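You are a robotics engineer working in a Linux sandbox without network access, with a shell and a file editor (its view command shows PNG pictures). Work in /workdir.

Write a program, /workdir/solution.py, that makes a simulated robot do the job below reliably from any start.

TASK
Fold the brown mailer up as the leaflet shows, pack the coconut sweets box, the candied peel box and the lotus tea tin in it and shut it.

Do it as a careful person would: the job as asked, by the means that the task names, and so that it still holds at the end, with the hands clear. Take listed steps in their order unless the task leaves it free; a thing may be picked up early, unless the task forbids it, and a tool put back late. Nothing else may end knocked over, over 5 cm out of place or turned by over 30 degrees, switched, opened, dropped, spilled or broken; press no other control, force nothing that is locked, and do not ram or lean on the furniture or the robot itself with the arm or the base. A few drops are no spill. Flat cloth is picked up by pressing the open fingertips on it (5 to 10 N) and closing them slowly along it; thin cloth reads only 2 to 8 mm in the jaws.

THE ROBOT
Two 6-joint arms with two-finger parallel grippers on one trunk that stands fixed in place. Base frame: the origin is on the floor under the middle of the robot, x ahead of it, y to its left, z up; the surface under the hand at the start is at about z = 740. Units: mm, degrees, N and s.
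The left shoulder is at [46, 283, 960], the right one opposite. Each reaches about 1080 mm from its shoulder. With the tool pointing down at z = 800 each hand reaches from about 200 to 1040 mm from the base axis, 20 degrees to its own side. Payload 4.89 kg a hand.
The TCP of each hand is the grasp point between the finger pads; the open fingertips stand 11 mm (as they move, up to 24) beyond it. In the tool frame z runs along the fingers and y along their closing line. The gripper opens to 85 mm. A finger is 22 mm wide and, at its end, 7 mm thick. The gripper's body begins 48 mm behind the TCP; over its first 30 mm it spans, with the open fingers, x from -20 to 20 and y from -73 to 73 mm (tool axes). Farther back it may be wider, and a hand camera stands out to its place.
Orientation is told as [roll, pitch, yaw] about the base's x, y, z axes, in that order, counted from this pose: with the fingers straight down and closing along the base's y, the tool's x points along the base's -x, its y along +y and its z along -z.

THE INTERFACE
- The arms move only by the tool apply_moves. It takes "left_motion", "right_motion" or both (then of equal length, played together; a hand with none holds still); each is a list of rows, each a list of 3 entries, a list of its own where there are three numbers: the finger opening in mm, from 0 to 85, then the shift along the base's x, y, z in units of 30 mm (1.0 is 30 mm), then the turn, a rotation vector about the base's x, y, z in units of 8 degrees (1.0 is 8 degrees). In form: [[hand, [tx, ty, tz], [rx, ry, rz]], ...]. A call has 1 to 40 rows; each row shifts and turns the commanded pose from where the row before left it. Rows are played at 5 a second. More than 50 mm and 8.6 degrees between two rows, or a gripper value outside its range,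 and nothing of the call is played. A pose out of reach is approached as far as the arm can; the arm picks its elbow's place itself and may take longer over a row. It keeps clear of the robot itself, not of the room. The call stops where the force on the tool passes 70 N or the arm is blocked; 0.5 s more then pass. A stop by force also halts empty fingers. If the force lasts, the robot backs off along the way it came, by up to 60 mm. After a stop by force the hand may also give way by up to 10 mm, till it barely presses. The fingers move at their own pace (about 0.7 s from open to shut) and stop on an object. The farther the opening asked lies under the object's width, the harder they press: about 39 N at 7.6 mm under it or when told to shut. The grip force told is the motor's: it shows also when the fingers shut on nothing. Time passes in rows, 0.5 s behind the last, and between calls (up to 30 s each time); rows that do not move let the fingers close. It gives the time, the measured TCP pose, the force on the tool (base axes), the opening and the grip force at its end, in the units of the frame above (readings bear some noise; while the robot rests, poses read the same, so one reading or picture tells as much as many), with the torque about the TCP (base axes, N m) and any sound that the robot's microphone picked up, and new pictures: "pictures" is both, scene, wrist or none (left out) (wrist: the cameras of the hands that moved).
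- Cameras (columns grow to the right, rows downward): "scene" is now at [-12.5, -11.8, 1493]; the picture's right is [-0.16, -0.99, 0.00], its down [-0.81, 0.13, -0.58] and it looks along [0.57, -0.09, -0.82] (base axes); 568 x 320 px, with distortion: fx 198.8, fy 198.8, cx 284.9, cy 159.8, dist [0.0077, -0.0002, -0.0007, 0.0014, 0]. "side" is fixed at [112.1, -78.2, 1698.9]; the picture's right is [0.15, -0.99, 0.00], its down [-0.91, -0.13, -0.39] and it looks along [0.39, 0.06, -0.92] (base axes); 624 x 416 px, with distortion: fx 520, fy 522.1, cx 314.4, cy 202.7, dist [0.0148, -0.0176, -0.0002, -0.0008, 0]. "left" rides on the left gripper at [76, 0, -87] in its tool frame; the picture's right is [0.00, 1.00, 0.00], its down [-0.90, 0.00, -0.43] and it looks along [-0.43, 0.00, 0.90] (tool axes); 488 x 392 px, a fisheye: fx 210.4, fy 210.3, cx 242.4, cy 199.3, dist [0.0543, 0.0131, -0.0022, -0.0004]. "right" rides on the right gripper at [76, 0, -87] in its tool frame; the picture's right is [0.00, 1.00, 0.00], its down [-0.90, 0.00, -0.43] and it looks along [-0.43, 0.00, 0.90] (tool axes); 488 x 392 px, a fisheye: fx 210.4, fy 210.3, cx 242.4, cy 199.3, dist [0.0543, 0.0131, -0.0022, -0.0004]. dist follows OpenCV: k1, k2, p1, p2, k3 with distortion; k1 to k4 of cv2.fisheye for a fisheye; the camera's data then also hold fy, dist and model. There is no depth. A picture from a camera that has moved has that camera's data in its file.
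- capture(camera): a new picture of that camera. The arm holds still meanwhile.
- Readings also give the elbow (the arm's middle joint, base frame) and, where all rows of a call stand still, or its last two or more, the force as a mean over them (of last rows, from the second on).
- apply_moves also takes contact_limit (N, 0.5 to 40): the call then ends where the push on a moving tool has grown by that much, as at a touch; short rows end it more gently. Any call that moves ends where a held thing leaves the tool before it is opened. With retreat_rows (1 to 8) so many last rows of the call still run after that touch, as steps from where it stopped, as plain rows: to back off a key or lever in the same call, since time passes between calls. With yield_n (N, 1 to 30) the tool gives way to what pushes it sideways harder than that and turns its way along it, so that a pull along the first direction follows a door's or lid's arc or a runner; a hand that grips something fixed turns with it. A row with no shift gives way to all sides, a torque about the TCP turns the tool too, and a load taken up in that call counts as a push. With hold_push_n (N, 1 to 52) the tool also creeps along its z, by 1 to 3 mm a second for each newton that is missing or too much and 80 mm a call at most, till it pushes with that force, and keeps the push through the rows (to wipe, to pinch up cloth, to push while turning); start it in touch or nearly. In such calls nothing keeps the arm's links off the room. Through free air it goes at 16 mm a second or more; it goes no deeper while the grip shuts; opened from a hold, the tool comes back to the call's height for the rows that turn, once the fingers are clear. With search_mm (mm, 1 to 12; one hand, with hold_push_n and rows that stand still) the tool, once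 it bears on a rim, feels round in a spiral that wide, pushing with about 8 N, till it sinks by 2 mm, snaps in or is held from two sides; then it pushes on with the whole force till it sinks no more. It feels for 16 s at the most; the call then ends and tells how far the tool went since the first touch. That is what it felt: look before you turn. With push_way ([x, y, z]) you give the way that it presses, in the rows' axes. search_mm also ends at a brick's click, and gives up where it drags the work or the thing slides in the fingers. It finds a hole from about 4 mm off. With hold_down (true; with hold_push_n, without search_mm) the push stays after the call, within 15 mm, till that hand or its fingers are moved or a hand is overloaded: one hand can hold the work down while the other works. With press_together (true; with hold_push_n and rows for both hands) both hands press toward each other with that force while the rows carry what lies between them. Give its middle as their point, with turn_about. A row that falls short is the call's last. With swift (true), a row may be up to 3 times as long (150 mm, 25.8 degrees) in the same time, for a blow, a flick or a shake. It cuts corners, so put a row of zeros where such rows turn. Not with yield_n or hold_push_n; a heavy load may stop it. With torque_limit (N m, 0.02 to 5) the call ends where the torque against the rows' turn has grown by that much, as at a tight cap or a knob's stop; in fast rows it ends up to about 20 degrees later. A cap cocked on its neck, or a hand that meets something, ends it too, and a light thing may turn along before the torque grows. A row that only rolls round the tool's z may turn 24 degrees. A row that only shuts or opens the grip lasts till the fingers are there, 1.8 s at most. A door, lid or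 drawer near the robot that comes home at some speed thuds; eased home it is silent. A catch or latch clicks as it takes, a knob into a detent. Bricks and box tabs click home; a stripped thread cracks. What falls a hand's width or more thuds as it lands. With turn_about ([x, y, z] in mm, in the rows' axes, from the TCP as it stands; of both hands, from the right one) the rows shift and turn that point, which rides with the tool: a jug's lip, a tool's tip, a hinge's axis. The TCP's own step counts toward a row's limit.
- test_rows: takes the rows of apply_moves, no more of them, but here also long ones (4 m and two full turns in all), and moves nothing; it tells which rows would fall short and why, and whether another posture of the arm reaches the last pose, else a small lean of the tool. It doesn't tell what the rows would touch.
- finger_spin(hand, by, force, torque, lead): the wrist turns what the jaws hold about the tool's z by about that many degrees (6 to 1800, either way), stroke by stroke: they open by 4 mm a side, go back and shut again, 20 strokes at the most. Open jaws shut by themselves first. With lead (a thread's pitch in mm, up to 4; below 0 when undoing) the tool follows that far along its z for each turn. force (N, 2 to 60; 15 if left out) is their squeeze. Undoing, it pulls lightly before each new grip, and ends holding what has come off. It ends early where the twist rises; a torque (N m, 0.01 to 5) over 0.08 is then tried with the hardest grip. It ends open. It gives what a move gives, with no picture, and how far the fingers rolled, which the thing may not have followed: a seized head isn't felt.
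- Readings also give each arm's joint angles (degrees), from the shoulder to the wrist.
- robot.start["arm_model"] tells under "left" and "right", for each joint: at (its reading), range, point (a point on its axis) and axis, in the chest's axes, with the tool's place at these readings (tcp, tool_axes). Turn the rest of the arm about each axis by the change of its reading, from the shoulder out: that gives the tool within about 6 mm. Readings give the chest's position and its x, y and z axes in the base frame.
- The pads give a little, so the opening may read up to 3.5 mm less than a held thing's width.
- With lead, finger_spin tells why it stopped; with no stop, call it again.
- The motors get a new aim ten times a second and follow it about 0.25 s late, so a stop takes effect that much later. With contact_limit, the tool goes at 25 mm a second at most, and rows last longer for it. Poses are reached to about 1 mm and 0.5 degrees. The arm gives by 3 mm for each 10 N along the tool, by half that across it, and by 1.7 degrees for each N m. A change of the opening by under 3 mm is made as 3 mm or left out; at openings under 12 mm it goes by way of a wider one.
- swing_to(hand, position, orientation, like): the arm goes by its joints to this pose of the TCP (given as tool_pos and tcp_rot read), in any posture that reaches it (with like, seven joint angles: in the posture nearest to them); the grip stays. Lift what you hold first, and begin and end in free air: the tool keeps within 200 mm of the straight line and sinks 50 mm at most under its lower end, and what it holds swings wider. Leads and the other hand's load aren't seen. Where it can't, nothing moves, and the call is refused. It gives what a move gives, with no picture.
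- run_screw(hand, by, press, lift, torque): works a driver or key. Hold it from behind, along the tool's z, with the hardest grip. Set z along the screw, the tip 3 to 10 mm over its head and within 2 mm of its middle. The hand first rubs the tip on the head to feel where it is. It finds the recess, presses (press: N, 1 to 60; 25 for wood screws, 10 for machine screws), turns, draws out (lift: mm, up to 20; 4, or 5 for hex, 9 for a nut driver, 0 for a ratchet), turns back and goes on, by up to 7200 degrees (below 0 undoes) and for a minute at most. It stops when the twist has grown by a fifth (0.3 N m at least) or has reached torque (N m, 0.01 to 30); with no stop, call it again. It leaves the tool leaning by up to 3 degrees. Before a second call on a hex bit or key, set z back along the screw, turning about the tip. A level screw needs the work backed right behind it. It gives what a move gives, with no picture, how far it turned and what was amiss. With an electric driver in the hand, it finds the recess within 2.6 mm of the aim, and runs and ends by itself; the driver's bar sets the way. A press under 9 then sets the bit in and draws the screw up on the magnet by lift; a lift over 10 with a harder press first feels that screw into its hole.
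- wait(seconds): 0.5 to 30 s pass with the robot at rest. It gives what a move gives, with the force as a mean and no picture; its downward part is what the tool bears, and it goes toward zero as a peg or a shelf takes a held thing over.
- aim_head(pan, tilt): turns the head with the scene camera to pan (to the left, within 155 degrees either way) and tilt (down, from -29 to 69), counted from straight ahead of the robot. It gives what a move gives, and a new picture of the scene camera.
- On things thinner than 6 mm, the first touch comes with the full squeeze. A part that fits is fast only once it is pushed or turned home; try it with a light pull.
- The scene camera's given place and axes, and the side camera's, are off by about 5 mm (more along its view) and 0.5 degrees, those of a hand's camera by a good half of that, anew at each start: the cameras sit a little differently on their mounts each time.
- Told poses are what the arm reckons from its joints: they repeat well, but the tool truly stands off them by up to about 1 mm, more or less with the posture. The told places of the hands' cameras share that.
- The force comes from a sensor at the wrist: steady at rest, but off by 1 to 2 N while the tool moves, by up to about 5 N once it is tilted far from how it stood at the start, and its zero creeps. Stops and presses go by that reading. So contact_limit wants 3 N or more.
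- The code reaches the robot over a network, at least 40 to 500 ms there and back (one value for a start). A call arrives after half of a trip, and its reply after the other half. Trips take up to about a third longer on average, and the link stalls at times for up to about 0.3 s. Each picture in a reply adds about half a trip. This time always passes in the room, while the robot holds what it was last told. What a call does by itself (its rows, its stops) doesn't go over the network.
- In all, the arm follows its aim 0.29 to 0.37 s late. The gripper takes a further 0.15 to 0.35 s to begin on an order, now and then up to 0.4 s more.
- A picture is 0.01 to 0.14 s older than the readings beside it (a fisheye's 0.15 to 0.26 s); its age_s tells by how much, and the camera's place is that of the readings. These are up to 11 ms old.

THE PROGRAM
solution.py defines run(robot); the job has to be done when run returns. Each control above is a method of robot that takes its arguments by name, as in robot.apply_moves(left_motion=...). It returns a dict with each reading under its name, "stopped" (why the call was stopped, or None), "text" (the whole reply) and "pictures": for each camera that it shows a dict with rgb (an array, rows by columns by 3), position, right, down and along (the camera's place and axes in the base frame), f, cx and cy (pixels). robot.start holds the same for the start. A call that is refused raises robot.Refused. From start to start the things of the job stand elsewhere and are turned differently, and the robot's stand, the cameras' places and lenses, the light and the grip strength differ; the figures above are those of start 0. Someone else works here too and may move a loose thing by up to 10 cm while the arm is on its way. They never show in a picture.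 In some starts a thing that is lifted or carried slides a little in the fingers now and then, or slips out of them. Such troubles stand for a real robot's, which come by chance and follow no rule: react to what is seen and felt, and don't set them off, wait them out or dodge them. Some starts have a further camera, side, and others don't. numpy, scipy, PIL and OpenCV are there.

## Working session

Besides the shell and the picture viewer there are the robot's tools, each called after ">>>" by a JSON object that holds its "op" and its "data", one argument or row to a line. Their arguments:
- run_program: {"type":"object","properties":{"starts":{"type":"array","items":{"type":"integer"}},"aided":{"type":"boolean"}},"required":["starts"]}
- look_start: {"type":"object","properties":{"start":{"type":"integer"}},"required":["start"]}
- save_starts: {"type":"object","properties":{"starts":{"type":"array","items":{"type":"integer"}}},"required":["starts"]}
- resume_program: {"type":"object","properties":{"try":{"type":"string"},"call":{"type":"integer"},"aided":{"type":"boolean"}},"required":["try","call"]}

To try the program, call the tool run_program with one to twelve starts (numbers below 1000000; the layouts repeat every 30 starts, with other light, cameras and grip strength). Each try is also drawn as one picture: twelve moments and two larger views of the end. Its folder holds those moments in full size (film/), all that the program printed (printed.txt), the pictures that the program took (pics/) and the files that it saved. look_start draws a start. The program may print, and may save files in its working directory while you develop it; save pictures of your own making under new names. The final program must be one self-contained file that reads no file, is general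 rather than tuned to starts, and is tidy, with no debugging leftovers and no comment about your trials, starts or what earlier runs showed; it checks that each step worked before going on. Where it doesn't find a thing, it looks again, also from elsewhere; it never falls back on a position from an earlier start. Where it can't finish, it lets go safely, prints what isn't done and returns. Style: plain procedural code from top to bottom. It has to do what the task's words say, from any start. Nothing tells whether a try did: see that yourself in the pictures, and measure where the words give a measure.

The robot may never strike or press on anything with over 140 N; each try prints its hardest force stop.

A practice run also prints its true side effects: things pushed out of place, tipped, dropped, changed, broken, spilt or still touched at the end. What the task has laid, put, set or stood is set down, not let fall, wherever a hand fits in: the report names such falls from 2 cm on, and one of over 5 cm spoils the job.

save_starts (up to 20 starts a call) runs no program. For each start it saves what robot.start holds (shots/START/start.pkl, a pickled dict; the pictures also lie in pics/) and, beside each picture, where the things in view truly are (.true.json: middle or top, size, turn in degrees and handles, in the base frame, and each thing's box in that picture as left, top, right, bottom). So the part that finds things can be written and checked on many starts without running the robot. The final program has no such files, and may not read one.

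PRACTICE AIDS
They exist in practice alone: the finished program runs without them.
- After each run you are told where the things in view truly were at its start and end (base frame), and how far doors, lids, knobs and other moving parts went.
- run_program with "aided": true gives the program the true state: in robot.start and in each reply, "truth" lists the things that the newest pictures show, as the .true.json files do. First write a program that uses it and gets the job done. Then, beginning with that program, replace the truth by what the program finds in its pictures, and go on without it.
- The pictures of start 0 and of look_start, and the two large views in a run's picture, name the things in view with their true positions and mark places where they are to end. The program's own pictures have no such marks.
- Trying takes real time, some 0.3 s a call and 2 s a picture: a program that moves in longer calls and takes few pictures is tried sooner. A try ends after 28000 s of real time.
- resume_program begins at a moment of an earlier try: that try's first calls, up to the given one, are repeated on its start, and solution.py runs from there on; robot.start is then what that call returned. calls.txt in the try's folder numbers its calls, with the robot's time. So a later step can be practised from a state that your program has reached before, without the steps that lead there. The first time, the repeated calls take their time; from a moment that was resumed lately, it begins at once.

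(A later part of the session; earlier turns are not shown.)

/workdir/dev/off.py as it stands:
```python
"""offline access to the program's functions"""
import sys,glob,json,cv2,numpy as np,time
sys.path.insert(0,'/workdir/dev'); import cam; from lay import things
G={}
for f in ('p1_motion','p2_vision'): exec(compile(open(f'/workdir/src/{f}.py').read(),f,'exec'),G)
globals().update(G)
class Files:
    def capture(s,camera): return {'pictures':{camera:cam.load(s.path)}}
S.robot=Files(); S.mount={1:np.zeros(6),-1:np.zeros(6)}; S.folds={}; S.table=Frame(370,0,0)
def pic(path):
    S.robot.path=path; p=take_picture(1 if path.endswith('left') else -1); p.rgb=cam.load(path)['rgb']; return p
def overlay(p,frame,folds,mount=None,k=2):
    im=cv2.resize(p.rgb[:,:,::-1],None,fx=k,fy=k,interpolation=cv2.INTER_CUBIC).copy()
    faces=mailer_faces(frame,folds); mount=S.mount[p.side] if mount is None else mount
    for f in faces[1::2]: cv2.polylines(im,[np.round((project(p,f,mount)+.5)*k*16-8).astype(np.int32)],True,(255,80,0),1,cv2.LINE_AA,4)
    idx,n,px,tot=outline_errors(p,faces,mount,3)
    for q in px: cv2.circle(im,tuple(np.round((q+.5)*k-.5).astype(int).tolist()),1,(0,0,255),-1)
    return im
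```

```bash
cd /workdir && cat src/p2_vision.py
```

```text
# ---------------------------------------------------------------- the mailer and the goods

CARD = 2.8
# panel: parent, the u or v of its hinge in the flat blank, the way that it folds, its outline
MIDDLE_PANELS = {
    'front': ('base', -49, -1, [(-49, 89.5), (-102.3, 89.5)]),
    'back': ('base', 49, 1, [(49, 89.5), (101, 89.5)]),
    'lid': ('back', 101, 1, [(101, 82), (196.5, 82)]),
    'tuck': ('lid', 196.5, 1, [(196.5, 77), (226, 77), (239, 71), (244, 57)])}
SIDE_PANELS = {
    'front ear': ('front', 89.5, [(-52, 89.5), (-52, 134.5), (-85, 134.5), (-99.5, 110), (-100.5, 89.5)]),
    'back ear': ('back', 89.5, [(52, 89.5), (52, 134.5), (84, 134.5), (99, 110), (100, 89.5)]),
    'wing': ('lid', 82, [(104, 82), (109, 99), (122, 112), (145, 126), (176, 126), (190, 82)]),
    'outer': ('base', 93, [(-50.5, 93), (50.5, 93), (50.5, 146.5), (-50.5, 146.5)]),
    'top': ('outer', 146.5, [(-47, 146.5), (47, 146.5), (47, 153.5), (-47, 153.5)]),
    'inner': ('top', 153.5, [(-46.5, 153.5), (46.5, 153.5), (44.5, 205), (-44.5, 205)])}

TIN, COCONUT, CANDIED = 'lotus tea tin', 'coconut sweets box', 'candied peel box'
WORK_PLACE = (10, 410), (-350, 330)      # depth behind the table's edge, and left of its middle
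GOODS = {TIN: (44, 44, 24), COCONUT: (70, 36, 22), CANDIED: (66, 36, 20)}      # length, width, height


def list_panels():
    """name: (parent, a point of the hinge, its axis, points round the panel's outline)."""
    def outline(corners):
        corners = np.array(corners, float)
        sides = [np.linspace(a, b, 1 + int(np.linalg.norm(b - a) / 5), endpoint=False)
                 for a, b in zip(corners, np.roll(corners, -1, 0))]
        return np.pad(np.vstack(sides), ((0, 0), (0, 1)))

    panels = {'base': (None, None, None, outline([(-49, 93), (49, 93), (49, -93), (-49, -93)]))}
    for name, (parent, u, way, half) in MIDDLE_PANELS.items():
        panels[name] = (parent, np.array([u, 0, CARD / 2]), np.array([0, -way, 0]),
                        outline(half + [(a, -b) for a, b in half[::-1]]))
    for side in HAND:
        for name, (parent, v, corners) in SIDE_PANELS.items():
            panels[name, side] = (parent if parent in panels else (parent, side), np.array([0, v * side, CARD / 2]),
                                  np.array([side, 0, 0]), outline([(a, b * side) for a, b in corners]))
    return panels


PANELS = list_panels()


def mailer_faces(frame, folds):
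    """The outlines of both faces of every panel, in the base frame."""
    placed, faces = {'base': (np.eye(3), np.zeros(3))}, []
    for name, (parent, hinge, axis, outline) in PANELS.items():
        if parent:
            R, shift = placed[parent]
            fold = cv2.Rodrigues(axis * np.radians(folds.get(name, 0)))[0]
            placed[name] = R @ fold, shift + R @ (hinge - fold @ hinge)
        R, shift = placed[name]
        faces += [(outline + [0, 0, z]) @ R.T + shift for z in (0, CARD)]
    return np.split(to_base(np.vstack(faces), frame), np.cumsum([len(f) for f in faces[:-1]]))


# ---------------------------------------------------------------- pictures

def project(picture, points, mount=None):
    """Where points show in a hand camera's picture. mount: how that camera is off (mm, degrees)."""
    mount = S.mount[picture.side] if mount is None else mount
    seen = ((points - picture.position) @ picture.axes - mount[:3]) @ cv2.Rodrigues(np.radians(mount[3:]))[0]
    radius = np.hypot(seen[..., 0], seen[..., 1]) + 1e-9
    angle = np.arctan2(radius, seen[..., 2])
    bent = angle * np.polyval([*picture.dist[::-1], 1], angle ** 2)
    return seen[..., :2] * (bent / radius)[..., None] * picture.focus + picture.centre


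def sample(image, pixels):
    """The image at these pixels; NaN outside it."""
    return cv2.remap(image, pixels.astype(np.float32), None, cv2.INTER_LINEAR, borderValue=(np.nan,) * 3)


def grid(frame, us, vs, z):
    return to_base(np.stack(np.broadcast_arrays(us[:, None], vs[None, :], z), -1), frame)


def take_picture(side):
    """A hand camera's picture, with its warmth (log red/blue) and lightness against the table's."""
    raw = S.robot.capture(camera=HAND[side])['pictures'][HAND[side]]
    picture = SimpleNamespace(side=side, position=np.array(raw['position']), dist=np.array(raw['dist']),
                              axes=np.column_stack([raw['right'], raw['down'], raw['along']]),
                              focus=np.array([raw['f'], raw['fy']]), centre=np.array([raw['cx'], raw['cy']]) - 0.5)
    rgb = cv2.GaussianBlur(raw['rgb'].astype(np.float32), (0, 0), 0.6) + 2
    warmth, light = np.log(rgb[..., 0] / rgb[..., 2]), np.log(rgb[..., 1])
    top = project(picture, grid(S.table, np.arange(20., 380, 6), np.arange(-330., 320, 6), 0))
    warmths, lights = sample(warmth, top), sample(light, top)
    lit = lights > np.nanpercentile(lights, 90) - 1.2
    bare = lit & (np.abs(warmths - np.percentile(warmths[lit], 25)) < 0.08)
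    picture.warmth, picture.light = warmth - np.median(warmths[bare]), light - np.median(lights[bare])
    picture.brown = (rgb[..., 0] - rgb[..., 2] * np.exp(np.median(warmths[bare]) + 0.24)) / np.exp(np.median(lights[bare]))
    rows, columns = np.indices(light.shape)
    off_lens = np.hypot(columns - raw['cx'], rows - raw['cy']) > 1.08 * raw['f']
    fingers = cv2.dilate(((picture.light < -1.1) & (np.abs(picture.warmth) < 0.35)).astype(np.uint8), np.ones((5, 5))) > 0
    picture.hidden = np.where(off_lens | fingers, np.float32(np.nan), np.float32(0))
    return picture


def seen_from_above(pictures, shade, points):
    """The mean of shade(warmth, light) at these points over the pictures that show them; else NaN."""
    views = []
    for picture in pictures:
        pixels = project(picture, points)
        warmth, light = (np.nan_to_num(sample(image, pixels)) for image in (picture.warmth, picture.light))
        views.append(shade(warmth, light) + sample(picture.hidden, pixels))
    count = np.isfinite(views).sum(0)
    return np.where(count, np.nansum(views, 0) / np.maximum(count, 1), np.nan).astype(np.float32)


def best_match(image, stencil, turns):
    """Where (row, column, turn, score) an image answers best to stencil(turn); NaN counts as 0."""
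    image, best = np.nan_to_num(image), (0, 0, 0, -np.inf)
    for turn in turns:
        score = cv2.filter2D(image, -1, stencil(turn).astype(np.float32), borderType=cv2.BORDER_CONSTANT)
        if score.max() > best[3]:
            best = (*np.unravel_index(score.argmax(), score.shape), turn, score.max())
    return best


def contrast_stencil(inside, around):
    return inside / inside.sum() - around / around.sum()


# ---------------------------------------------------------------- finding the mailer

Fit = namedtuple('Fit', 'frame folds mounts share')


def outline_errors(picture, faces, mount, reach):
    """Compare the model's outline with the picture's edges between card and anything else.

    Gives the model points whose edge was found, their outward normals, the edges' pixels,
    and how many points lie on the visible outline at all.
    """
    pixels = [project(picture, face, mount) for face in faces]
    mask = np.zeros(picture.light.shape, np.float32)
    for under, upper in zip(pixels[::2], pixels[1::2]):
        for face in (under, (under + upper) / 2, upper):
            cv2.fillPoly(mask, [np.round(face * 16).astype(np.int32)], 1, shift=4)
    along = np.vstack([np.roll(face, -1, 0) - np.roll(face, 1, 0) for face in pixels])
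    normal = along[:, ::-1] * [1, -1] / (np.linalg.norm(along, axis=1)[:, None] + 1e-9)
    pixels = np.vstack(pixels)
    ends = sample(mask, pixels[:, None] + normal[:, None] * np.array([-3, -1.2, 1.2, 3])[:, None])
    normal[ends[:, 0] < ends[:, 3]] *= -1
    rim = (ends[:, 0] + ends[:, 1] + ends[:, 2] + ends[:, 3] > 1.5) & (np.minimum(ends[:, :2].max(1), ends[:, 2:].max(1)) < 0.2)
    rim = np.flatnonzero(rim & np.isfinite(sample(picture.hidden, pixels[:, None])[:, 0]))
    if not len(rim):
        return rim, normal[rim], pixels[rim], 0
    steps = np.arange(-reach - 2, reach + 2.1, 0.5)
    brown = sample(picture.brown + picture.hidden, pixels[rim, None] + normal[rim, None] * steps[:, None])
    drop = brown[:, 2:-6] - brown[:, 6:-2]
    drop = np.where((brown[:, :-8] > 0.03) & (brown[:, 8:] < 0) & (drop > 0.08), drop, 0)
    peak = (drop * (1 - 0.5 * np.abs(steps[4:-4]) / reach)).argmax(1)
    weight = drop ** 2 * (np.abs(np.arange(drop.shape[1]) - peak[:, None]) <= 3)
    found = weight.sum(1) > 0
    offset = (weight @ steps[4:-4])[found] / weight.sum(1)[found]
    index = rim[found]
    return index, normal[index], pixels[index] + normal[index] * offset[:, None], len(rim)


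def outline_match(pictures, frame, folds, mounts):
    """How many points of the model's outline lie on an edge in the pictures, and how many show."""
    faces, on_edge, visible = mailer_faces(frame, folds), 0, 0
    for picture in pictures:
        index, _, pixels, count = outline_errors(picture, faces, mounts[picture.side], 3)
        miss = np.linalg.norm(project(picture, np.vstack(faces)[index], mounts[picture.side]) - pixels, axis=1)
        on_edge, visible = on_edge + np.clip(2 - miss, 0, 1).sum(), visible + count
    return on_edge, visible


def fit_mailer(pictures, frame, start, loose, calibrate=False):
    """Fit the mailer's place, the loose folds ({name: spread}) and perhaps the cameras' mounts."""
    def unpack(values):
        mounts = dict(zip(HAND, values[-12:].reshape(2, 6))) if calibrate else S.mount
        return Frame(*values[:3]), {**start, **dict(zip(loose, values[3:]))}, mounts

    def misses(values, edges):
        frame, folds, mounts = unpack(values)
        points = np.vstack(mailer_faces(frame, folds))
        return np.concatenate([((project(p, points[index], mounts[p.side]) - pixels) * normal).sum(1)
                               for p, (index, normal, pixels, _) in zip(pictures, edges)])

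    guess = np.array([*frame, *(start.get(name, 0) for name in loose), *[0] * 12 * calibrate], float)
    spread = np.array([20, 20, 8, *loose.values(), *[2.5, 2.5, 2.5, 0.25, 0.25, 0.25] * 2 * calibrate], float)
    values = guess.copy()
    for reach in (14, 14, 10, 7, 5, 3, 3):
        frame, folds, mounts = unpack(values)
        faces = mailer_faces(frame, folds)
        edges = [outline_errors(p, faces, mounts[p.side], reach) for p in pictures]
        miss = misses(values, edges)
        slope = np.column_stack([(misses(values + 0.1 * e, edges) - miss) / 0.1 for e in np.eye(len(values))])
        change = np.zeros(len(values))
        for _ in range(4):
            weight = 0.3 / (1 + ((miss + slope @ change) / (reach / 3)) ** 2) ** 2
            change = -np.linalg.solve(slope.T * weight @ slope + np.diag(spread ** -2),
                                      slope.T * weight @ miss + (values - guess) / spread ** 2)
        values += change
    on_edge, visible = outline_match(pictures, *unpack(values))
    return Fit(*unpack(values), on_edge / max(100, visible))


def search_mailer(pictures, folds, turns):
    """A rough place of the mailer with these folds, by the card that lies flat or low."""
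    us, vs = np.arange(-100., 480, 4), np.arange(-420., 420, 4)
    card = seen_from_above(pictures, lambda warmth, _: (warmth > 0.26) & (warmth < 1), grid(S.table, us, vs, CARD))

    def stencil(turn):
        inside = np.zeros((141, 141), np.uint8)
        for face in mailer_faces(Frame(0, 0, turn), folds):
            cv2.fillPoly(inside, [np.round(face[:, 1::-1] / 4 + 70).astype(np.int32)], 1)
        return contrast_stencil(inside, cv2.dilate(inside, np.ones((13, 13))) - inside)

    row, column, turn, _ = best_match(card, stencil, turns)
    return on_table(us[row], vs[column])._replace(turn=S.table.turn + turn)


def find_blank(pictures):
    return fit_mailer(pictures, search_mailer(pictures[-2:], {}, range(-48, 49, 4)), {}, {}, calibrate=True)


def find_mailer(pictures, states):
    """The mailer's fit, and that one of these states of its folds which the pictures bear out best."""
    def fit_with(frame, state):
        folds = {**S.folds, **state}
        loose = {name: 6 for name in ('back', 'front') if 10 < folds.get(name, 0) < 90}
        if folds.get('back', 0) > 10:
            loose.update({'lid': 6, 'tuck': 10, ('wing', LEFT): 12, ('wing', RIGHT): 12})
        return fit_mailer(pictures, frame, folds, loose)

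    def settle(fit):
        def evidence(state):
            on_edge, visible = outline_match(pictures, fit.frame, {**fit.folds, **state}, S.mount)
            return 2 * on_edge - visible
        state = max(states, key=evidence)
        return fit_with(fit.frame, state), state

    found = [settle(fit_with(S.frame, {}))]
    if found[0][0].share < 0.7:
        turns = S.frame.turn - S.table.turn + np.arange(-40, 41, 4)
        found += [settle(fit_with(search_mailer(pictures, {**S.folds, **state}, turns), state))
                  for state in (states[0], states[-1])]
    return max(found, key=lambda result: result[0].share)


def find_table_edge(pictures):
    """The front edge: the first straight step in colour on the way from the blank to the robot."""
    us, vs = np.arange(-260., -40), np.arange(-260., 260, 4)
    best = None
    for turn in np.arange(-4, 4.1, 0.25):
        frame = S.frame._replace(turn=turn)
        points, steps = grid(frame, us, vs, 0), []
        for picture in pictures:
            if to_frame(picture.position, frame)[0] > -40:
                pixels = project(picture, points)
                bare = picture.hidden + np.where(picture.warmth > 0.24, np.float32(np.nan), np.float32(0))
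                colour = np.dstack([sample(picture.light + bare, pixels), 4 * sample(picture.warmth, pixels)])
                steps.append(np.minimum(np.linalg.norm(colour[4:] - colour[:-4], axis=2), 0.4))
        steps = np.hstack(steps)
        strength = np.nansum(steps, 1) / np.maximum(np.isfinite(steps).sum(1), steps.shape[1] / 3)
        row = strength.argmax()
        if best is None or strength[row] > best[0]:
            near = np.maximum(strength - 0.6 * strength[row], 0) * (np.abs(np.arange(len(strength)) - row) < 6)
            best = strength[row], Frame(*to_base((near @ us[2:-2] / near.sum(), 0, 0), frame)[:2], turn)
    return best[1]


def find_housings(pictures):
    """The blue caps of the tall filter housings to the right, as points in the base frame."""
    us, vs = np.arange(0., 420, 3), np.arange(-620., -150, 3)
    blue = seen_from_above(pictures, lambda warmth, _: warmth < -0.7, grid(S.table, us, vs, 124))
    ahead, left = (np.indices((25, 25)) - 12) * 3
    radius = np.hypot(ahead, left)
    stencil, caps = contrast_stencil(radius < 27, (abs(radius - 33) < 4) & (left < 6)), []
    for _ in range(3):
        row, column, _, score = best_match(blue, lambda _: stencil, [0])
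        if score > 0.35:
            caps.append(to_base((us[row], vs[column], 124), S.table))
        cv2.circle(blue, (int(column), int(row)), 18, 0, -1)
    return caps


# ---------------------------------------------------------------- finding the goods

def find_good(name, pictures, frame, us, vs, packed=False):
    """Where this good's top face shows best within the ranges us, vs of the frame, and how well."""
    length, width, height = GOODS[name]

    def colour(warmth, light):
        if name == CANDIED:
            return np.clip((warmth + 0.6 * np.minimum(light, 0) - 0.72) / 0.25, 0, 1)      # shadows look warm too
        ground = -0.9 if packed else np.maximum(cv2.morphologyEx(light, cv2.MORPH_OPEN, np.ones((35, 35))) + 0.1, 0.05)
        return np.clip((0.4 - warmth) / 0.12, 0, 1) * np.clip((light - ground) / 0.25, 0, 1)

    def stencil(turn, toward_camera):
        def outside(shift):
            local = (np.indices((73, 73)).transpose(1, 2, 0) * 1.5 - 54 - shift) @ rot('z', turn)[:2, :2]
            if name == TIN:
                return np.linalg.norm(local, axis=2) - 20.5
            return (np.abs(local) - [length / 2, width / 2]).max(2)
        beyond = np.min([outside(toward_camera * k) for k in (0, 0.5, 1)], 0)
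        return contrast_stencil(np.clip(0.5 - outside(0) / 1.5, 0, 1), np.clip(4.5 - abs(beyond - 6) / 1.5, 0, 1))

    us, vs, turns, sides = np.arange(*us, 1.5), np.arange(*vs, 1.5), range(0, 180, 10), np.zeros(2)
    for _ in range(2):
        image = seen_from_above(pictures, colour, grid(frame, us, vs, height + CARD * packed))
        row, column, turn, score = best_match(image, lambda t: stencil(t, sides), [0] if name == TIN else turns)
        place = np.array([us[row], vs[column], height])
        ray = min((to_frame(p.position, frame) - place for p in pictures), key=np.linalg.norm)
        sides, turns = ray[:2] * height / (ray[2] + height), np.arange(turn - 10, turn + 11, 2)
        us, vs = us[max(row - 45, 0):row + 46], vs[max(column - 45, 0):column + 46]
    return Frame(*to_base(place, frame)[:2], frame.turn + turn), score


# ---------------------------------------------------------------- looking

# where a hand looks at the mailer from (u, v, z, lean back), clear of the raised lid
FROM_THE_FRONT, FROM_THE_SIDE, FROM_HIGH_UP = (10, 160, 215, -10), (90, 195, 215, 0), (40, 130, 310, 0)


def look(*sides):
    wait(0.5)
    return [take_picture(s) for s in sides]


def outlook(side, view=FROM_THE_FRONT):
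    u, v, z, back = view
    return tip((u, v * side, z), axes(back), gap=60, rows=3)


def inspect(states=({},), view=FROM_THE_FRONT):
    """The free hands look at the mailer. Notes its place and which state it is in; gives its folds."""
    sides = [s for s in HAND if s != S.holder]
    for view in (view, FROM_HIGH_UP, FROM_THE_SIDE, FROM_THE_FRONT):
        move({s: [raised(s, 170), outlook(s, view)] for s in sides})
        fit, state = find_mailer(look(*sides), states)
        if fit.share > 0.62:
            S.frame = fit.frame
            S.folds.update(state)
            return fit.folds
    raise Trouble('the mailer was not recognised')


def look_over_table(depth, left):
    move({s: [raised(s, 250), tip(to_frame(to_base((depth, left * s, 260), S.table), S.frame), axes(), 85)]
          for s in HAND})
    return look(*HAND)


def locate(name, pictures=()):
    """Find a good on the table; where these pictures leave a doubt, look from other sides too."""
    best, views = (None, 0), [(290, 200), (170, 230), (400, 150), (90, 120)]
    while best[1] < 0.8 and views:
        place, score = find_good(name, pictures or look_over_table(*views.pop(0)), S.table, *WORK_PLACE)
        if score > best[1] and (np.abs(to_frame((place.x, place.y, 0), S.frame)[:2]) > (50, 93)).any():
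            best = place, score
        pictures = ()
    require(best[1] > 0.62, f'the {name} was not found')
    S.goods[name] = best[0]


def survey():
    """Find blank, table edge, housings and goods, and learn how the hand cameras sit."""
    for x in (640, 540, 740):
        move({s: [raised(s, 270), tip((x, 150 * s, 290), axes(), 85, rows=3)] for s in HAND})
        blank = find_blank(look(*HAND))
        if blank.share > 0.6:
            break
    require(blank.share > 0.6, 'the blank was not found')
    for _ in range(3):
        S.frame, pictures = blank.frame._replace(turn=0), []
        for u, v, z, yaw in ((150, 150, 270, 0), (60, 120, 240, -90), (60, 150, 240, 0)):
            move({s: tip((u, v * s, z), axes(yaw=yaw * s), 85) for s in HAND})
            pictures += look(*HAND)
        blank = find_blank(pictures)
        if blank.share > 0.85:
            break
    require(blank.share > 0.6, 'the blank was not found')
    S.frame, S.mount = blank.frame, blank.mounts
    S.table = find_table_edge(pictures)
    S.housings = find_housings(pictures)
    if S.housings:
        S.table = on_table(0, np.median(to_frame(S.housings, S.table)[:, 1]) + 378)
    for name in GOODS:
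        locate(name, pictures)
```

```bash
cd /workdir && cat src/p3_steps.py
```

```text
# ---------------------------------------------------------------- holding and moving the mailer

AT_EDGE = 67, -20       # there the front wall of the flat blank overhangs the table


def stands_at(goal, front, back, aside, turn):
    """Whether the mailer is at the goal within these margins."""
    off = to_frame(to_base((0, 0, 0), S.frame), goal)
    return -front < off[0] < back and abs(off[1]) < aside and abs(S.frame.turn - goal.turn) < turn


def slide_to_edge(front, aside, turn):
    """Slide the blank to the table's edge (within these margins), a fingertip on each side flap."""
    goal = on_table(*AT_EDGE)
    for _ in range(6):
        if stands_at(goal, front, 2.5, aside, turn):
            return
        flaps = {s: tip((0, 125 * s, CARD), axes(-10), 0, (11, 0)) for s in HAND}
        move({s: shifted(flaps[s], dz=60) for s in HAND})
        press(flaps, 5.5)
        pressing = {s: here(s) for s in HAND}
        S.frame = goal
        move(pressing, step=3.5, turn=1.5)
        move({s: shifted(pressing[s], dz=20) for s in HAND}, step=6)
        inspect()
    raise Trouble('the blank would not slide to the edge of the table')


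def hold_front_wall(side):
    """This hand pinches the front wall near its own end, leaning away from the other hand."""
    grip = tip((-49, 49 * side, 22), axes(left=22 * side, yaw=-90 * side))
    move({side: [shifted(grip, -4, 25 * side, 70, gap=34), shifted(grip, -4, gap=34)]}, step=30)
    move({side: [shifted(grip, -2), shifted(grip, rows=2)]})
    require(1.5 < reading(side, 'finger_gap') < 7, 'the front wall is not in the jaws')
    S.holder = side


def release_front_wall():
    grip = here(S.holder)
    move({S.holder: [shifted(grip, gap=34), shifted(grip, -4, gap=34),
                     shifted(grip, -4, 25 * S.holder, 70, gap=34)]}, step=30)
    S.holder = None


def hold_at(side, goal):
    """This hand takes the mailer by its front wall, slides it to the goal and keeps hold of it."""
    if S.holder == side and stands_at(goal, 10, 10, 10, 5):
        return
    if S.holder == -side:
        release_front_wall()
        inspect()
    if S.holder != side:
        hold_front_wall(side)
    grip = here(side)
    S.frame = goal
    move({side: shifted(grip, dz=0.5)}, step=15)
    move({side: grip})
    inspect()


def hold_for_work_on(side):
    """The other hand holds the mailer where the flap of this side has room."""
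    hold_at(-side, on_table(125, 25 - 45 * side))


def packing_place():
    return on_table(max(125, 510 - S.table.x), 5)


def place_for_packing():
    hold_at(LEFT, packing_place())
    release_front_wall()


def stands_for_packing():
    inspect()
    return stands_at(packing_place(), 20, 20, 20, 10)


# ---------------------------------------------------------------- folding
# A crease keeps about 0.6 of the deepest angle that it is held at, so each is folded too far.

def fold_back_wall():
    """Raise back wall and lid. The front wall overhangs the table, so the blank can be rocked."""
    def on_overhang(z, lean, rows=1):
        return tip((-93.5, 25, z), axes(lean, 0, -90), 85, (0, -42.5), rows)

    def on_flap(z):
        return tip((0, 168, z), axes(0, 15, -90), 60, (11, 0))

    def under_tuck(angle):
        c, s = cos_sin(angle)
        under = np.interp(angle, [8, 15, 75, 105, 148], [24, 28, 22, 14, 7])
        R = rot('z', np.interp(angle, [60, 110], [22, 0])) @ axes(0, -np.interp(angle, [100, 150], [45, 15]), -90)
        return tip((49 + 169 * c + under * s, -63, max(12, 1.4 + 169 * s - under * c)), R)

    def behind_wall(angle, radius):
        c, s = cos_sin(angle)
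        return tip((49 + radius * c + 1.4 * s, -40, 1.4 + radius * s - 1.4 * c), axes(15, 0, -90), 0, (0, -7))

    slide_to_edge(front=2.5, aside=8, turn=1.5)
    lever = to_frame(to_base((0, 0, 0), S.table), S.frame)[0] + 93.5
    move({LEFT: [on_overhang(40, -20), on_overhang(12, -20)],
          RIGHT: [shifted(under_tuck(8), 20, -60, 40), shifted(under_tuck(8), 20, -50)]})
    move({LEFT: on_overhang(CARD - 0.29 * lever, -21)}, step=4)
    move({RIGHT: under_tuck(8)}, step=20)
    move({LEFT: on_overhang(CARD - 0.29 * lever, -11, 4)})
    move({LEFT: on_overhang(-4, -5, 3)})
    move({LEFT: on_overhang(-4, 1, 3)})
    move({RIGHT: [under_tuck(a) for a in (*range(20, 91, 10), *range(80, 39, -10))]}, step=20)
    move({LEFT: [on_overhang(35, 1), on_flap(30), on_flap(12)]})
    move({LEFT: on_flap(-5)}, step=6)
    move({RIGHT: [under_tuck(a) for a in range(50, 131, 10)]
          + [behind_wall(130, 150), behind_wall(132, 100), behind_wall(134, 44)]}, step=16)
    move({RIGHT: [behind_wall(a, 44) for a in (146, 152, 158)]}, step=4)
    wait(6)
    move({RIGHT: [behind_wall(*at) for at in ((140, 44), (120, 50), (120, 120), (100, 150), (75, 150))]},
         step=20)
    move({RIGHT: shifted(here(RIGHT), 20, -130, 30), LEFT: on_flap(60)})
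    S.folds['back'] = 82


def back_wall_stands():
    return inspect([{'back': angle} for angle in range(2, 87, 4)])['back'] > 76


def fold_front_wall():
    """The right hand holds the base down; the left one lifts the overhanging wall from below."""
    def on_base(z):
        return tip((10, -52, z), axes(-17), 50, (11, 0))

    def on_wall(angle):
        c, s = cos_sin(angle)
        R = axes(np.interp(angle, [0, 60, 140], [-18, -25, -35]), 0, -175)
        radius, beyond = (53.3, np.interp(angle, [0, 65], [16, 13])) if angle < 65 else (41, 0)
        point = np.array([-49 - radius * c - 1.4 * s, 60, 1.4 + radius * s - 1.4 * c])
        return tip(point + beyond * R[:, 2], R, 0, (11, 0))

    slide_to_edge(front=9, aside=15, turn=4)
    aside = tip((-30, -180, 200), axes(), 50)
    move({RIGHT: [aside, aside, on_base(60), on_base(12)],
          LEFT: [tip((-30, 180, 150), axes(yaw=-80)), tip((-60, 180, 100), axes(yaw=-90)),
                 tip((-110, 100, 50), axes(-15, 0, -175)), shifted(on_wall(0), -15, 0, 40)]})
    move({RIGHT: on_base(-8), LEFT: shifted(on_wall(0), -7, 0, -2)}, step=10)
    move({LEFT: [on_wall(a) for a in range(0, 61, 10)]}, step=6)
    move({LEFT: [on_wall(a) for a in (*range(70, 141, 10), 147)]}, step=8)
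    wait(8)
    move({LEFT: [on_wall(a) for a in range(130, 69, -10)]}, step=10)
    move({LEFT: shifted(here(LEFT), -20, 0, 60), RIGHT: on_base(70)}, step=20)
    move({LEFT: tip((-50, 180, 150), axes(yaw=-90)), RIGHT: aside})
    S.folds['front'] = 82


def front_wall_stands():
    return inspect([{'front': angle} for angle in range(2, 87, 4)])['front'] > 72


def fold_ears(side):
    """Sweep the two ears of this side in over the base; the hand leans clear of the lid's wing."""
    def at(u, v, back, left, yaw, z=16):
        return tip((u, v * side, z), axes(back, left * side, -yaw * side))

    hold_for_work_on(side)
    sweep = [at(*pose) for pose in ((78, 121, 0, 36, 90), (54, 127, 0, 35, 80), (33, 123, -6, 33, 62),
                                    (20, 114, -13, 30, 45), (14, 100, -19, 27, 28), (13, 87, -23, 24, 12),
                                    (18, 75, -26, 20, 0), (22, 68, -27, 18, 0))]
    move({side: [at(88, 190, 0, 25, 90, 90), at(88, 165, 0, 36, 90, 40), at(88, 121, 0, 36, 90)]}, step=30)
    move({side: sweep}, step=6)
    wait(3)
    move({side: sweep[6:3:-1] + [at(10, 125, -15, 28, 20, 25), at(0, 160, -5, 25, 0, 80)]}, step=12)
    sweep = [at(u, v, 0, left, 0) for u, v, left in ((-61, 118, 30), (-53, 120, 30), (-39, 119, 30), (-27, 109, 30),
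                                                     (-22, 98, 30), (-17, 92, 25), (-14, 81, 20), (-18, 68, 15))]
    move({side: [at(-76, 150, 0, 30, 0, 80), at(-76, 118, 0, 30, 0)]}, step=30)
    move({side: sweep}, step=6)
    wait(3)
    move({side: sweep[6:3:-1] + [at(-22, 125, 0, 30, 0, 25), at(-22, 160, 0, 30, 0, 80)]}, step=12)
    S.folds['back ear', side] = S.folds['front ear', side] = 85


def ears_are_in(side):
    """Neither ear stands out any more beyond the mailer's outline."""
    back, front = ('back ear', side), ('front ear', side)
    folds = inspect([{back: a, front: b} for a in (85, 10, -5) for b in (85, 10, -5)], FROM_THE_SIDE)
    return folds[back] == folds[front] == 85


def square_back_wall(side):
    """Hold the lid upright for a while, so that the back ears lie low enough for the side walls."""
    def behind_lid(angle):
        c, s = cos_sin(angle)
        return tip((49 + 170 * c + 1.4 * s, 55 * side, 1.4 + 170 * s - 1.4 * c),
                   axes(30, 0, -90 * side), 0, (0, -7 * side))

    way = [tip((60, 190 * side, 200), axes(yaw=-45 * side)), tip((130, 140 * side, 220), axes(30, 0, -90 * side))]
    move({side: way + [shifted(behind_lid(70), dz=50), behind_lid(70)]})
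    move({side: [behind_lid(a) for a in (80, 88, 93)]}, step=15)
    wait(5)
    move({side: [behind_lid(84), behind_lid(72)]}, step=15)
    move({side: way[::-1]})


def finger_edge(side, v, z, gap, lean, outer, rows=1):
    """The pose with the inner edge of the outer or the inner fingertip at v, z; clear of the lid."""
    return tip((-4, v * side, z), rot('x', -lean * side) @ axes(-10), gap, (7, (side if outer else -side) * gap / 2), rows)


def on_inner_wall(angle, radius):
    """Where (v, z) the upper face of the inner wall is once it has turned over by this angle."""
    c, s = cos_sin(angle)
    top_c, top_s = cos_sin(min(0.68 * angle, 90))
    return 93 - 7 * top_s - radius * s + 1.4 * c, 54.9 + 7 * top_c + radius * c + 1.4 * s


def side_wall(side, outer, top, inner):
    return {('outer', side): outer, ('top', side): top, ('inner', side): inner}


def raise_side_wall(side):
    """The holding hand rolls the mailer to lift the flap; this hand raises it and bends it over."""
    def rolled(pose, angle):
        R, pivot = rot('x', angle * side), np.array([0, -93 * side, 1.4])
        return Pose(pivot + R @ (pose.p - pivot), R @ pose.R, pose.gap)

    def under_flap(angle):
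        c, s = cos_sin(angle)
        lean = np.interp(angle, [0, 25, 90], [42, 28, 10])
        down, inward = np.interp(angle, [0, 20, 70, 90], [15, 24, 24, 17]) * np.array(cos_sin(lean))
        return finger_edge(side, 93 + 114.5 * c + 1.4 * s - inward, 1.4 + 114.5 * s - 1.4 * c - down, 30, lean, True)

    def bending(angle):
        v, z = on_inner_wall(angle, 34)
        return finger_edge(side, v - 3 * cos_sin(angle)[1], z, 30, np.interp(angle, [0, 90], [10, 0]), True)

    hold_for_work_on(side)
    S.clicked = False
    grip, first = here(-side), rolled(under_flap(0), 10)
    move({-side: rolled(grip, 10), side: shifted(first, 0, 15 * side, 70)}, step=30)
    move({side: shifted(first, 0, 15 * side, -5)}, step=30)
    move({side: [rolled(under_flap(a), 10 - a / 3) for a in (0, 10, 20, 30)],
          -side: [rolled(grip, 10 - a / 3) for a in (0, 10, 20, 30)]}, step=8)
    move({side: [under_flap(a) for a in range(40, 91, 10)]}, step=12)
    move({side: [bending(a) for a in range(15, 96, 16)]}, step=8)
    wait(3)
    move({side: [bending(75), bending(45), finger_edge(side, 100, 105, 30, 10, True),
                 finger_edge(side, 150, 115, 30, 25, True)]}, step=15)
    S.folds.update(side_wall(side, 50, 40, 8))


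def side_wall_is_raised(side):
    states = [side_wall(side, outer, top, 8) for outer in range(0, 71, 5) for top in range(0, 61, 10)]
    folds = inspect(states)
    return folds['outer', side] >= 35 and folds['top', side] >= 20


def lock_side_wall(side):
    """Roll the inner wall down over the ears and pinch the double wall till its tab is in the slot."""
    hold_for_work_on(side)
    if S.folds['back'] < 90:
        square_back_wall(side)
    move({side: [finger_edge(side, 150, z, 58, 45, False) for z in (115, 85)]}, step=30)
    move({side: [finger_edge(side, v, z, 58, 45, False) for v, z in ((125, 86), (93, 90), on_inner_wall(50, 36))]},
         step=10)
    for angle, radius, lean, gap in ((70, 36, 40, 58), (90, 36, 33, 58), (105, 37, 22, 52), (120, 39, 12, 46),
                                     (135, 42, 4, 40), (150, 45, 0, 33)):
        move({side: finger_edge(side, *on_inner_wall(angle, radius), gap, lean, False, 3)}, step=8)
    for gap, z in ((24, 13), (17, 13.5), (11, 14), (4, 14)):
        move({side: finger_edge(side, 94.6 - max(gap, 10) / 2 - gap / 2, z, gap, 0, False, 4)})
    require(7 < reading(side, 'finger_gap') < 13, 'the double wall is not in the jaws')
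    move({side: [finger_edge(side, 74.5, 14, 30, 0, False, 5), finger_edge(side, 74.5, 75, 30, 0, False)]}, step=20)
    top = tip((12, 89.5 * side, 59.5), axes(-12), 0, (-11, 0))
    move({side: shifted(top, dz=16, rows=4)})
    press({side: top}, 16)
    move({side: shifted(top, -10, 10 * side, 50)}, step=25)
    S.folds.update(locked_wall(side))


def locked_wall(side):
    return {**side_wall(side, 90, 90, 90), 'front': 90, 'back': 90, ('back ear', side): 90, ('front ear', side): 90}


def side_wall_is_locked(side):
    """The tab has clicked into its slot, and the wall has not sprung open."""
    walls = {} if S.folds.get(('outer', -side)) == 90 else {'front': 82, 'back': 82}
    sprung = [{**side_wall(side, outer, top, inner), **walls}
              for outer in (45, 55, 65) for top in (35, 50, 65) for inner in (10, 35, 60)]
    return inspect([locked_wall(side), *sprung])['outer', side] == 90 and S.clicked


def fold_wing(side):
    """The far hand steadies the lid by its top edge while this one sweeps the wing in."""
    def on_wing(angle):
        c, s = cos_sin(angle)
        normal = np.array([c, s * side, 0])
        R = axes(np.interp(angle, [0, 90, 150], [0, -12, -20]), np.interp(angle, [0, 90, 150], [28, 20, 5]) * side)
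        corner = np.abs(normal @ R)[:2] @ [11, 7]
        return tip(np.array([50 - 34 * s, (82 + 34 * c) * side, 108]) + normal * (1.4 + corner), R)

    grip = tip((50, -30 * side, 134), axes(0, -18 * side, 90 * side))
    above = shifted(grip, 0, -25 * side, 78, gap=44)
    move({-side: [tip((0, -170 * side, 230), axes(yaw=45 * side), 44), above],
          side: [tip((40, 200 * side, 200), axes(left=10 * side)), shifted(on_wing(0), 24, 25 * side, 50)]})
    move({-side: shifted(grip, gap=44), side: shifted(on_wing(0), 24)}, step=25)
    require(1.5 < set_gap(-side, 0) < 7, 'the lid is not in the jaws')
    move({side: [on_wing(a) for a in (*range(0, 151, 15), 162)]}, step=7)
    wait(6)
    move({side: [on_wing(a) for a in (140, 115, 90, 80)] + [shifted(on_wing(80), -20, 50 * side, 60)]}, step=12)
    set_gap(-side, 44)
    move({-side: above, side: tip((-30, 230 * side, 230), axes())}, step=30)
    S.folds['wing', side] = 95


def wing_is_folded(side):
    return inspect([{('wing', side): angle} for angle in range(0, 111, 5)])['wing', side] > 87


def hold_side_wall():
    grip = tip((-18, -89.3, 33), axes(-20), 9)
    move({RIGHT: [tip((-50, -170, 140), axes(-10), 34), shifted(grip, -16, 0, 45, gap=34)]})
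    move({RIGHT: shifted(grip, gap=34)}, step=20)
    require(7 < set_gap(RIGHT, 3) < 13, 'the side wall is not in the jaws')


def release_side_wall():
    set_gap(RIGHT, 34)
    move({RIGHT: shifted(here(RIGHT), -16, 0, 45)}, step=25)


def crease_tuck_flap():
    """Pinch the tuck flap and tip it forward. It is left springy, so that it jams the lid shut."""
    grip = tip((50, 25, 161), axes(0, 15, -90))

    def bent(pitch, lid_back):
        R, (c, s) = rot('y', -pitch), cos_sin(lid_back)
        hinge = np.array([49.5 + 95.6 * s + 0.12 * lid_back, 0, 53.4 + 95.6 * c])
        return Pose(hinge + R @ (grip.p - [49.5, 0, 149]), R @ grip.R, 0)

    hold_side_wall()
    move({LEFT: [tip((0, 170, 240), axes(yaw=-45), 34), shifted(grip, 0, 15, 50, gap=34)]})
    move({LEFT: shifted(grip, gap=34)}, step=25)
    require(1.5 < set_gap(LEFT, 0) < 7, 'the tuck flap is not in the jaws')
    move({LEFT: [bent(pitch, pitch / 10) for pitch in (*range(10, 71, 10), 76)]}, turn=6)
    move({LEFT: [bent(76, back) for back in (14, 20, 25)]}, step=4)
    wait(5)
    move({LEFT: [bent(70, 12), bent(60, 0)]}, step=8, turn=6)
    set_gap(LEFT, 30)
    grip = here(LEFT)
    move({LEFT: [shifted(grip, *(-55 * grip.R[:, 2])), tip((-10, 40, 235), axes(0, 15, -90), 30)]}, step=25)
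    release_side_wall()
    S.folds['tuck'] = 56


def tuck_flap_is_creased():
    return inspect([{'tuck': angle} for angle in range(0, 81, 4)])['tuck'] > 44


def shut_lid():
    """The left hand brings lid and tuck flap down; a right finger on the rim leads the flap in."""
    def on_rim(u, z, v=48):
        return tip((u, -v, z), axes(-10, -26), 0, (-11, 0))

    def on_tuck(angle, off=1.4):
        c, s = cos_sin(angle)
        return tip((49.5 - 33 * s + off * c, 28, 149 + 33 * c + off * s), axes(42, 0, -90), 46, (0, -23))

    def on_lid(angle, gap, lean, off=1.4, rows=1):
        c, s = cos_sin(angle)
        return tip((49.5 - 50 * s + off * c, 28, 53.4 + 50 * c + off * s), axes(lean, 0, -90), gap, (0, gap / 2), rows)

    move({RIGHT: on_rim(-38, 75),
          LEFT: [tip((20, 130, 240), axes(10, 0, -90), 46), shifted(on_tuck(50), 10, 0, 45), on_tuck(50, 10)]}, step=30)
    require(not move({RIGHT: on_rim(-38, 48)}, step=3, contact_limit=5), 'the finger missed the front rim')
    move({RIGHT: shifted(here(RIGHT), dz=-4)})
    move({LEFT: [on_tuck(a) for a in (55, 65, 75, 85, 95, 105, 118)] + [on_lid(0, 46, 42)]}, step=4)
    move({LEFT: [on_lid(a, 46, 42 - a) for a in (10, 20, 30, 40, 48, 54)]}, step=6, turn=4)
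    move({LEFT: [on_lid(55, 51, -10, rows=2), on_lid(56, 58, -6, rows=2), on_lid(57, 68, -3, rows=2),
                 on_lid(58, 72, 0, rows=2)]}, turn=4)
    require(move({LEFT: [on_lid(a, 72, 0) for a in (64, 70, 74)]}, step=3, contact_limit=20), 'the lid jams')
    move({RIGHT: [on_rim(-40, 61, 58), on_rim(-52, 63, 90), on_rim(-80, 100, 140)]}, step=8)
    require(move({LEFT: [on_lid(a, 72, 0) for a in (80, 86, 90, 94)]}, step=3, contact_limit=20), 'the lid jams')
    move({LEFT: on_lid(94, 72, 0, -3.6)}, step=2)
    wait(8)
    move({LEFT: [on_lid(a, 72, 0) for a in (90, 80, 70)] + [shifted(on_lid(70, 72, 0), dz=50)]}, step=5)
    S.folds['lid'] = S.folds['tuck'] = 90


def lid_is_shut():
    ajar = [{'lid': angle, 'tuck': tuck} for angle in range(0, 81, 4) for tuck in (60, 85)]
    return inspect([{'lid': 90, 'tuck': 90}, *ajar])['lid'] > 84
```

```bash
cd /workdir && cat dev/mk.py dev/sum.sh dev/t11.py; ls dev; ls runs | tail -15
```

```text
"""mk.py [final] [from RUN STAGE] [to STAGE] [exp FILE]"""
import sys,glob
a=sys.argv[1:]; s=''.join(open(f).read() for f in sorted(glob.glob('/workdir/src/p*.py')))
if 'final' not in a:
    res='None'
    if 'from' in a:
        i=a.index('from'); d=glob.glob(f'/workdir/runs/{a[i+1]}*')[0]; res=open(f'{d}/state{a[i+2]}.txt').read(); print('resume',d.split('/')[-1],'call',eval(res)[1])
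    s+=open('/workdir/dev/debug.py').read()+f"_RESUME = {res}\n_LAST = {a[a.index('to')+1] if 'to' in a else 99}\n"
    if 'exp' in a: s+=open(a[a.index('exp')+1]).read()
compile(s,'solution','exec'); open('/workdir/solution.py','w').write(s)
# sum.sh RUNNUMBER
cd /workdir; for r in $(ls -d runs/$1*); do echo "== $r"; grep -E '^    [0-9]|FAILED|DONE|RETRY|Trouble|MISSED|Error|sh0\.[0-7]|^[A-Z][a-z]+ ' $r/log.txt | sed -E 's/ find_good:[0-9]+//; s/ inspect:[0-9]+//; s/ tilt0//; s/ (L|R)(BE|FE|IW|OW|WT)=(8[5-9]|9[0-4])//g; s/ STOP stopped in/ STOP/; s/\{l: //; s/,r: //' | cut -c1-${W:-165} | head -${H:-14}; done; date +%H:%M
import sys,pickle,glob; sys.path.insert(0,'/workdir/dev')
from off import *
import off
def plain_to(v):
    if isinstance(v, tuple) and v and isinstance(v[0], str) and v[0] in 'FP': return (Frame if v[0] == 'F' else Pose)(*v[1:])
    if isinstance(v, dict): return {k: plain_to(x) for k, x in v.items()}
    return v
def records(run):
    d=glob.glob(f'/workdir/runs/{run}*')[0]; files=sorted((f[:-4] for f in glob.glob(d+'/pics/*.png')),key=lambda f:int(f.split('/')[-1].split('_')[0]))
    files=[f for f in files if int(f.split('/')[-1].split('_')[0])>0]
    for r in pickle.load(open(d+'/rec.pkl','rb')):
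        r['files']=[files[i] for i in r['pics'] if i<len(files)]; yield r
def load(r):
    vars(S).update({k:plain_to(v) for k,v in pickle.loads(r['state']).items()}); return [pic(f) for f in r['files']]
if __name__=='__main__':
    R=[r for r in records('049') if r['kind']=='good']
    ims=[]
    for i in (2,5,11):
        r=R[i]; P=load(r); print(r['name'],r['files'])
        p=P[-1]; im=p.rgb[:,:,::-1].copy(); im[np.isnan(p.hidden)]=im[np.isnan(p.hidden)]//2+np.array([100,0,100],np.uint8); ims.append(im)
    cv2.imwrite('/workdir/v/a.png',np.hstack(ims))
base0.py
base1.py
cam.py
debug.py
dry.py
dry2.py
e1.py
f.sh
last.sh
lay.py
logs.sh
mk.py
mk.sh
model.py
mont.py
off.py
s1.py
s2.py
s3.py
s4.py
s5.py
s6.py
s6_047.py
src_054
sum.sh
t1.py
t10.py
t11.py
t12.py
t13.py
t14.py
t15.py
t16.py
t2.py
t3.py
t4.py
t5.py
t6.py
t7.py
t8.py
t9.py
054_start8
054_start9
055_start41
055_start42
055_start43
056_start44
056_start45
056_start46
056_start47
056_start48
056_start49
056_start50
056_start51
056_start52
056_start53
```

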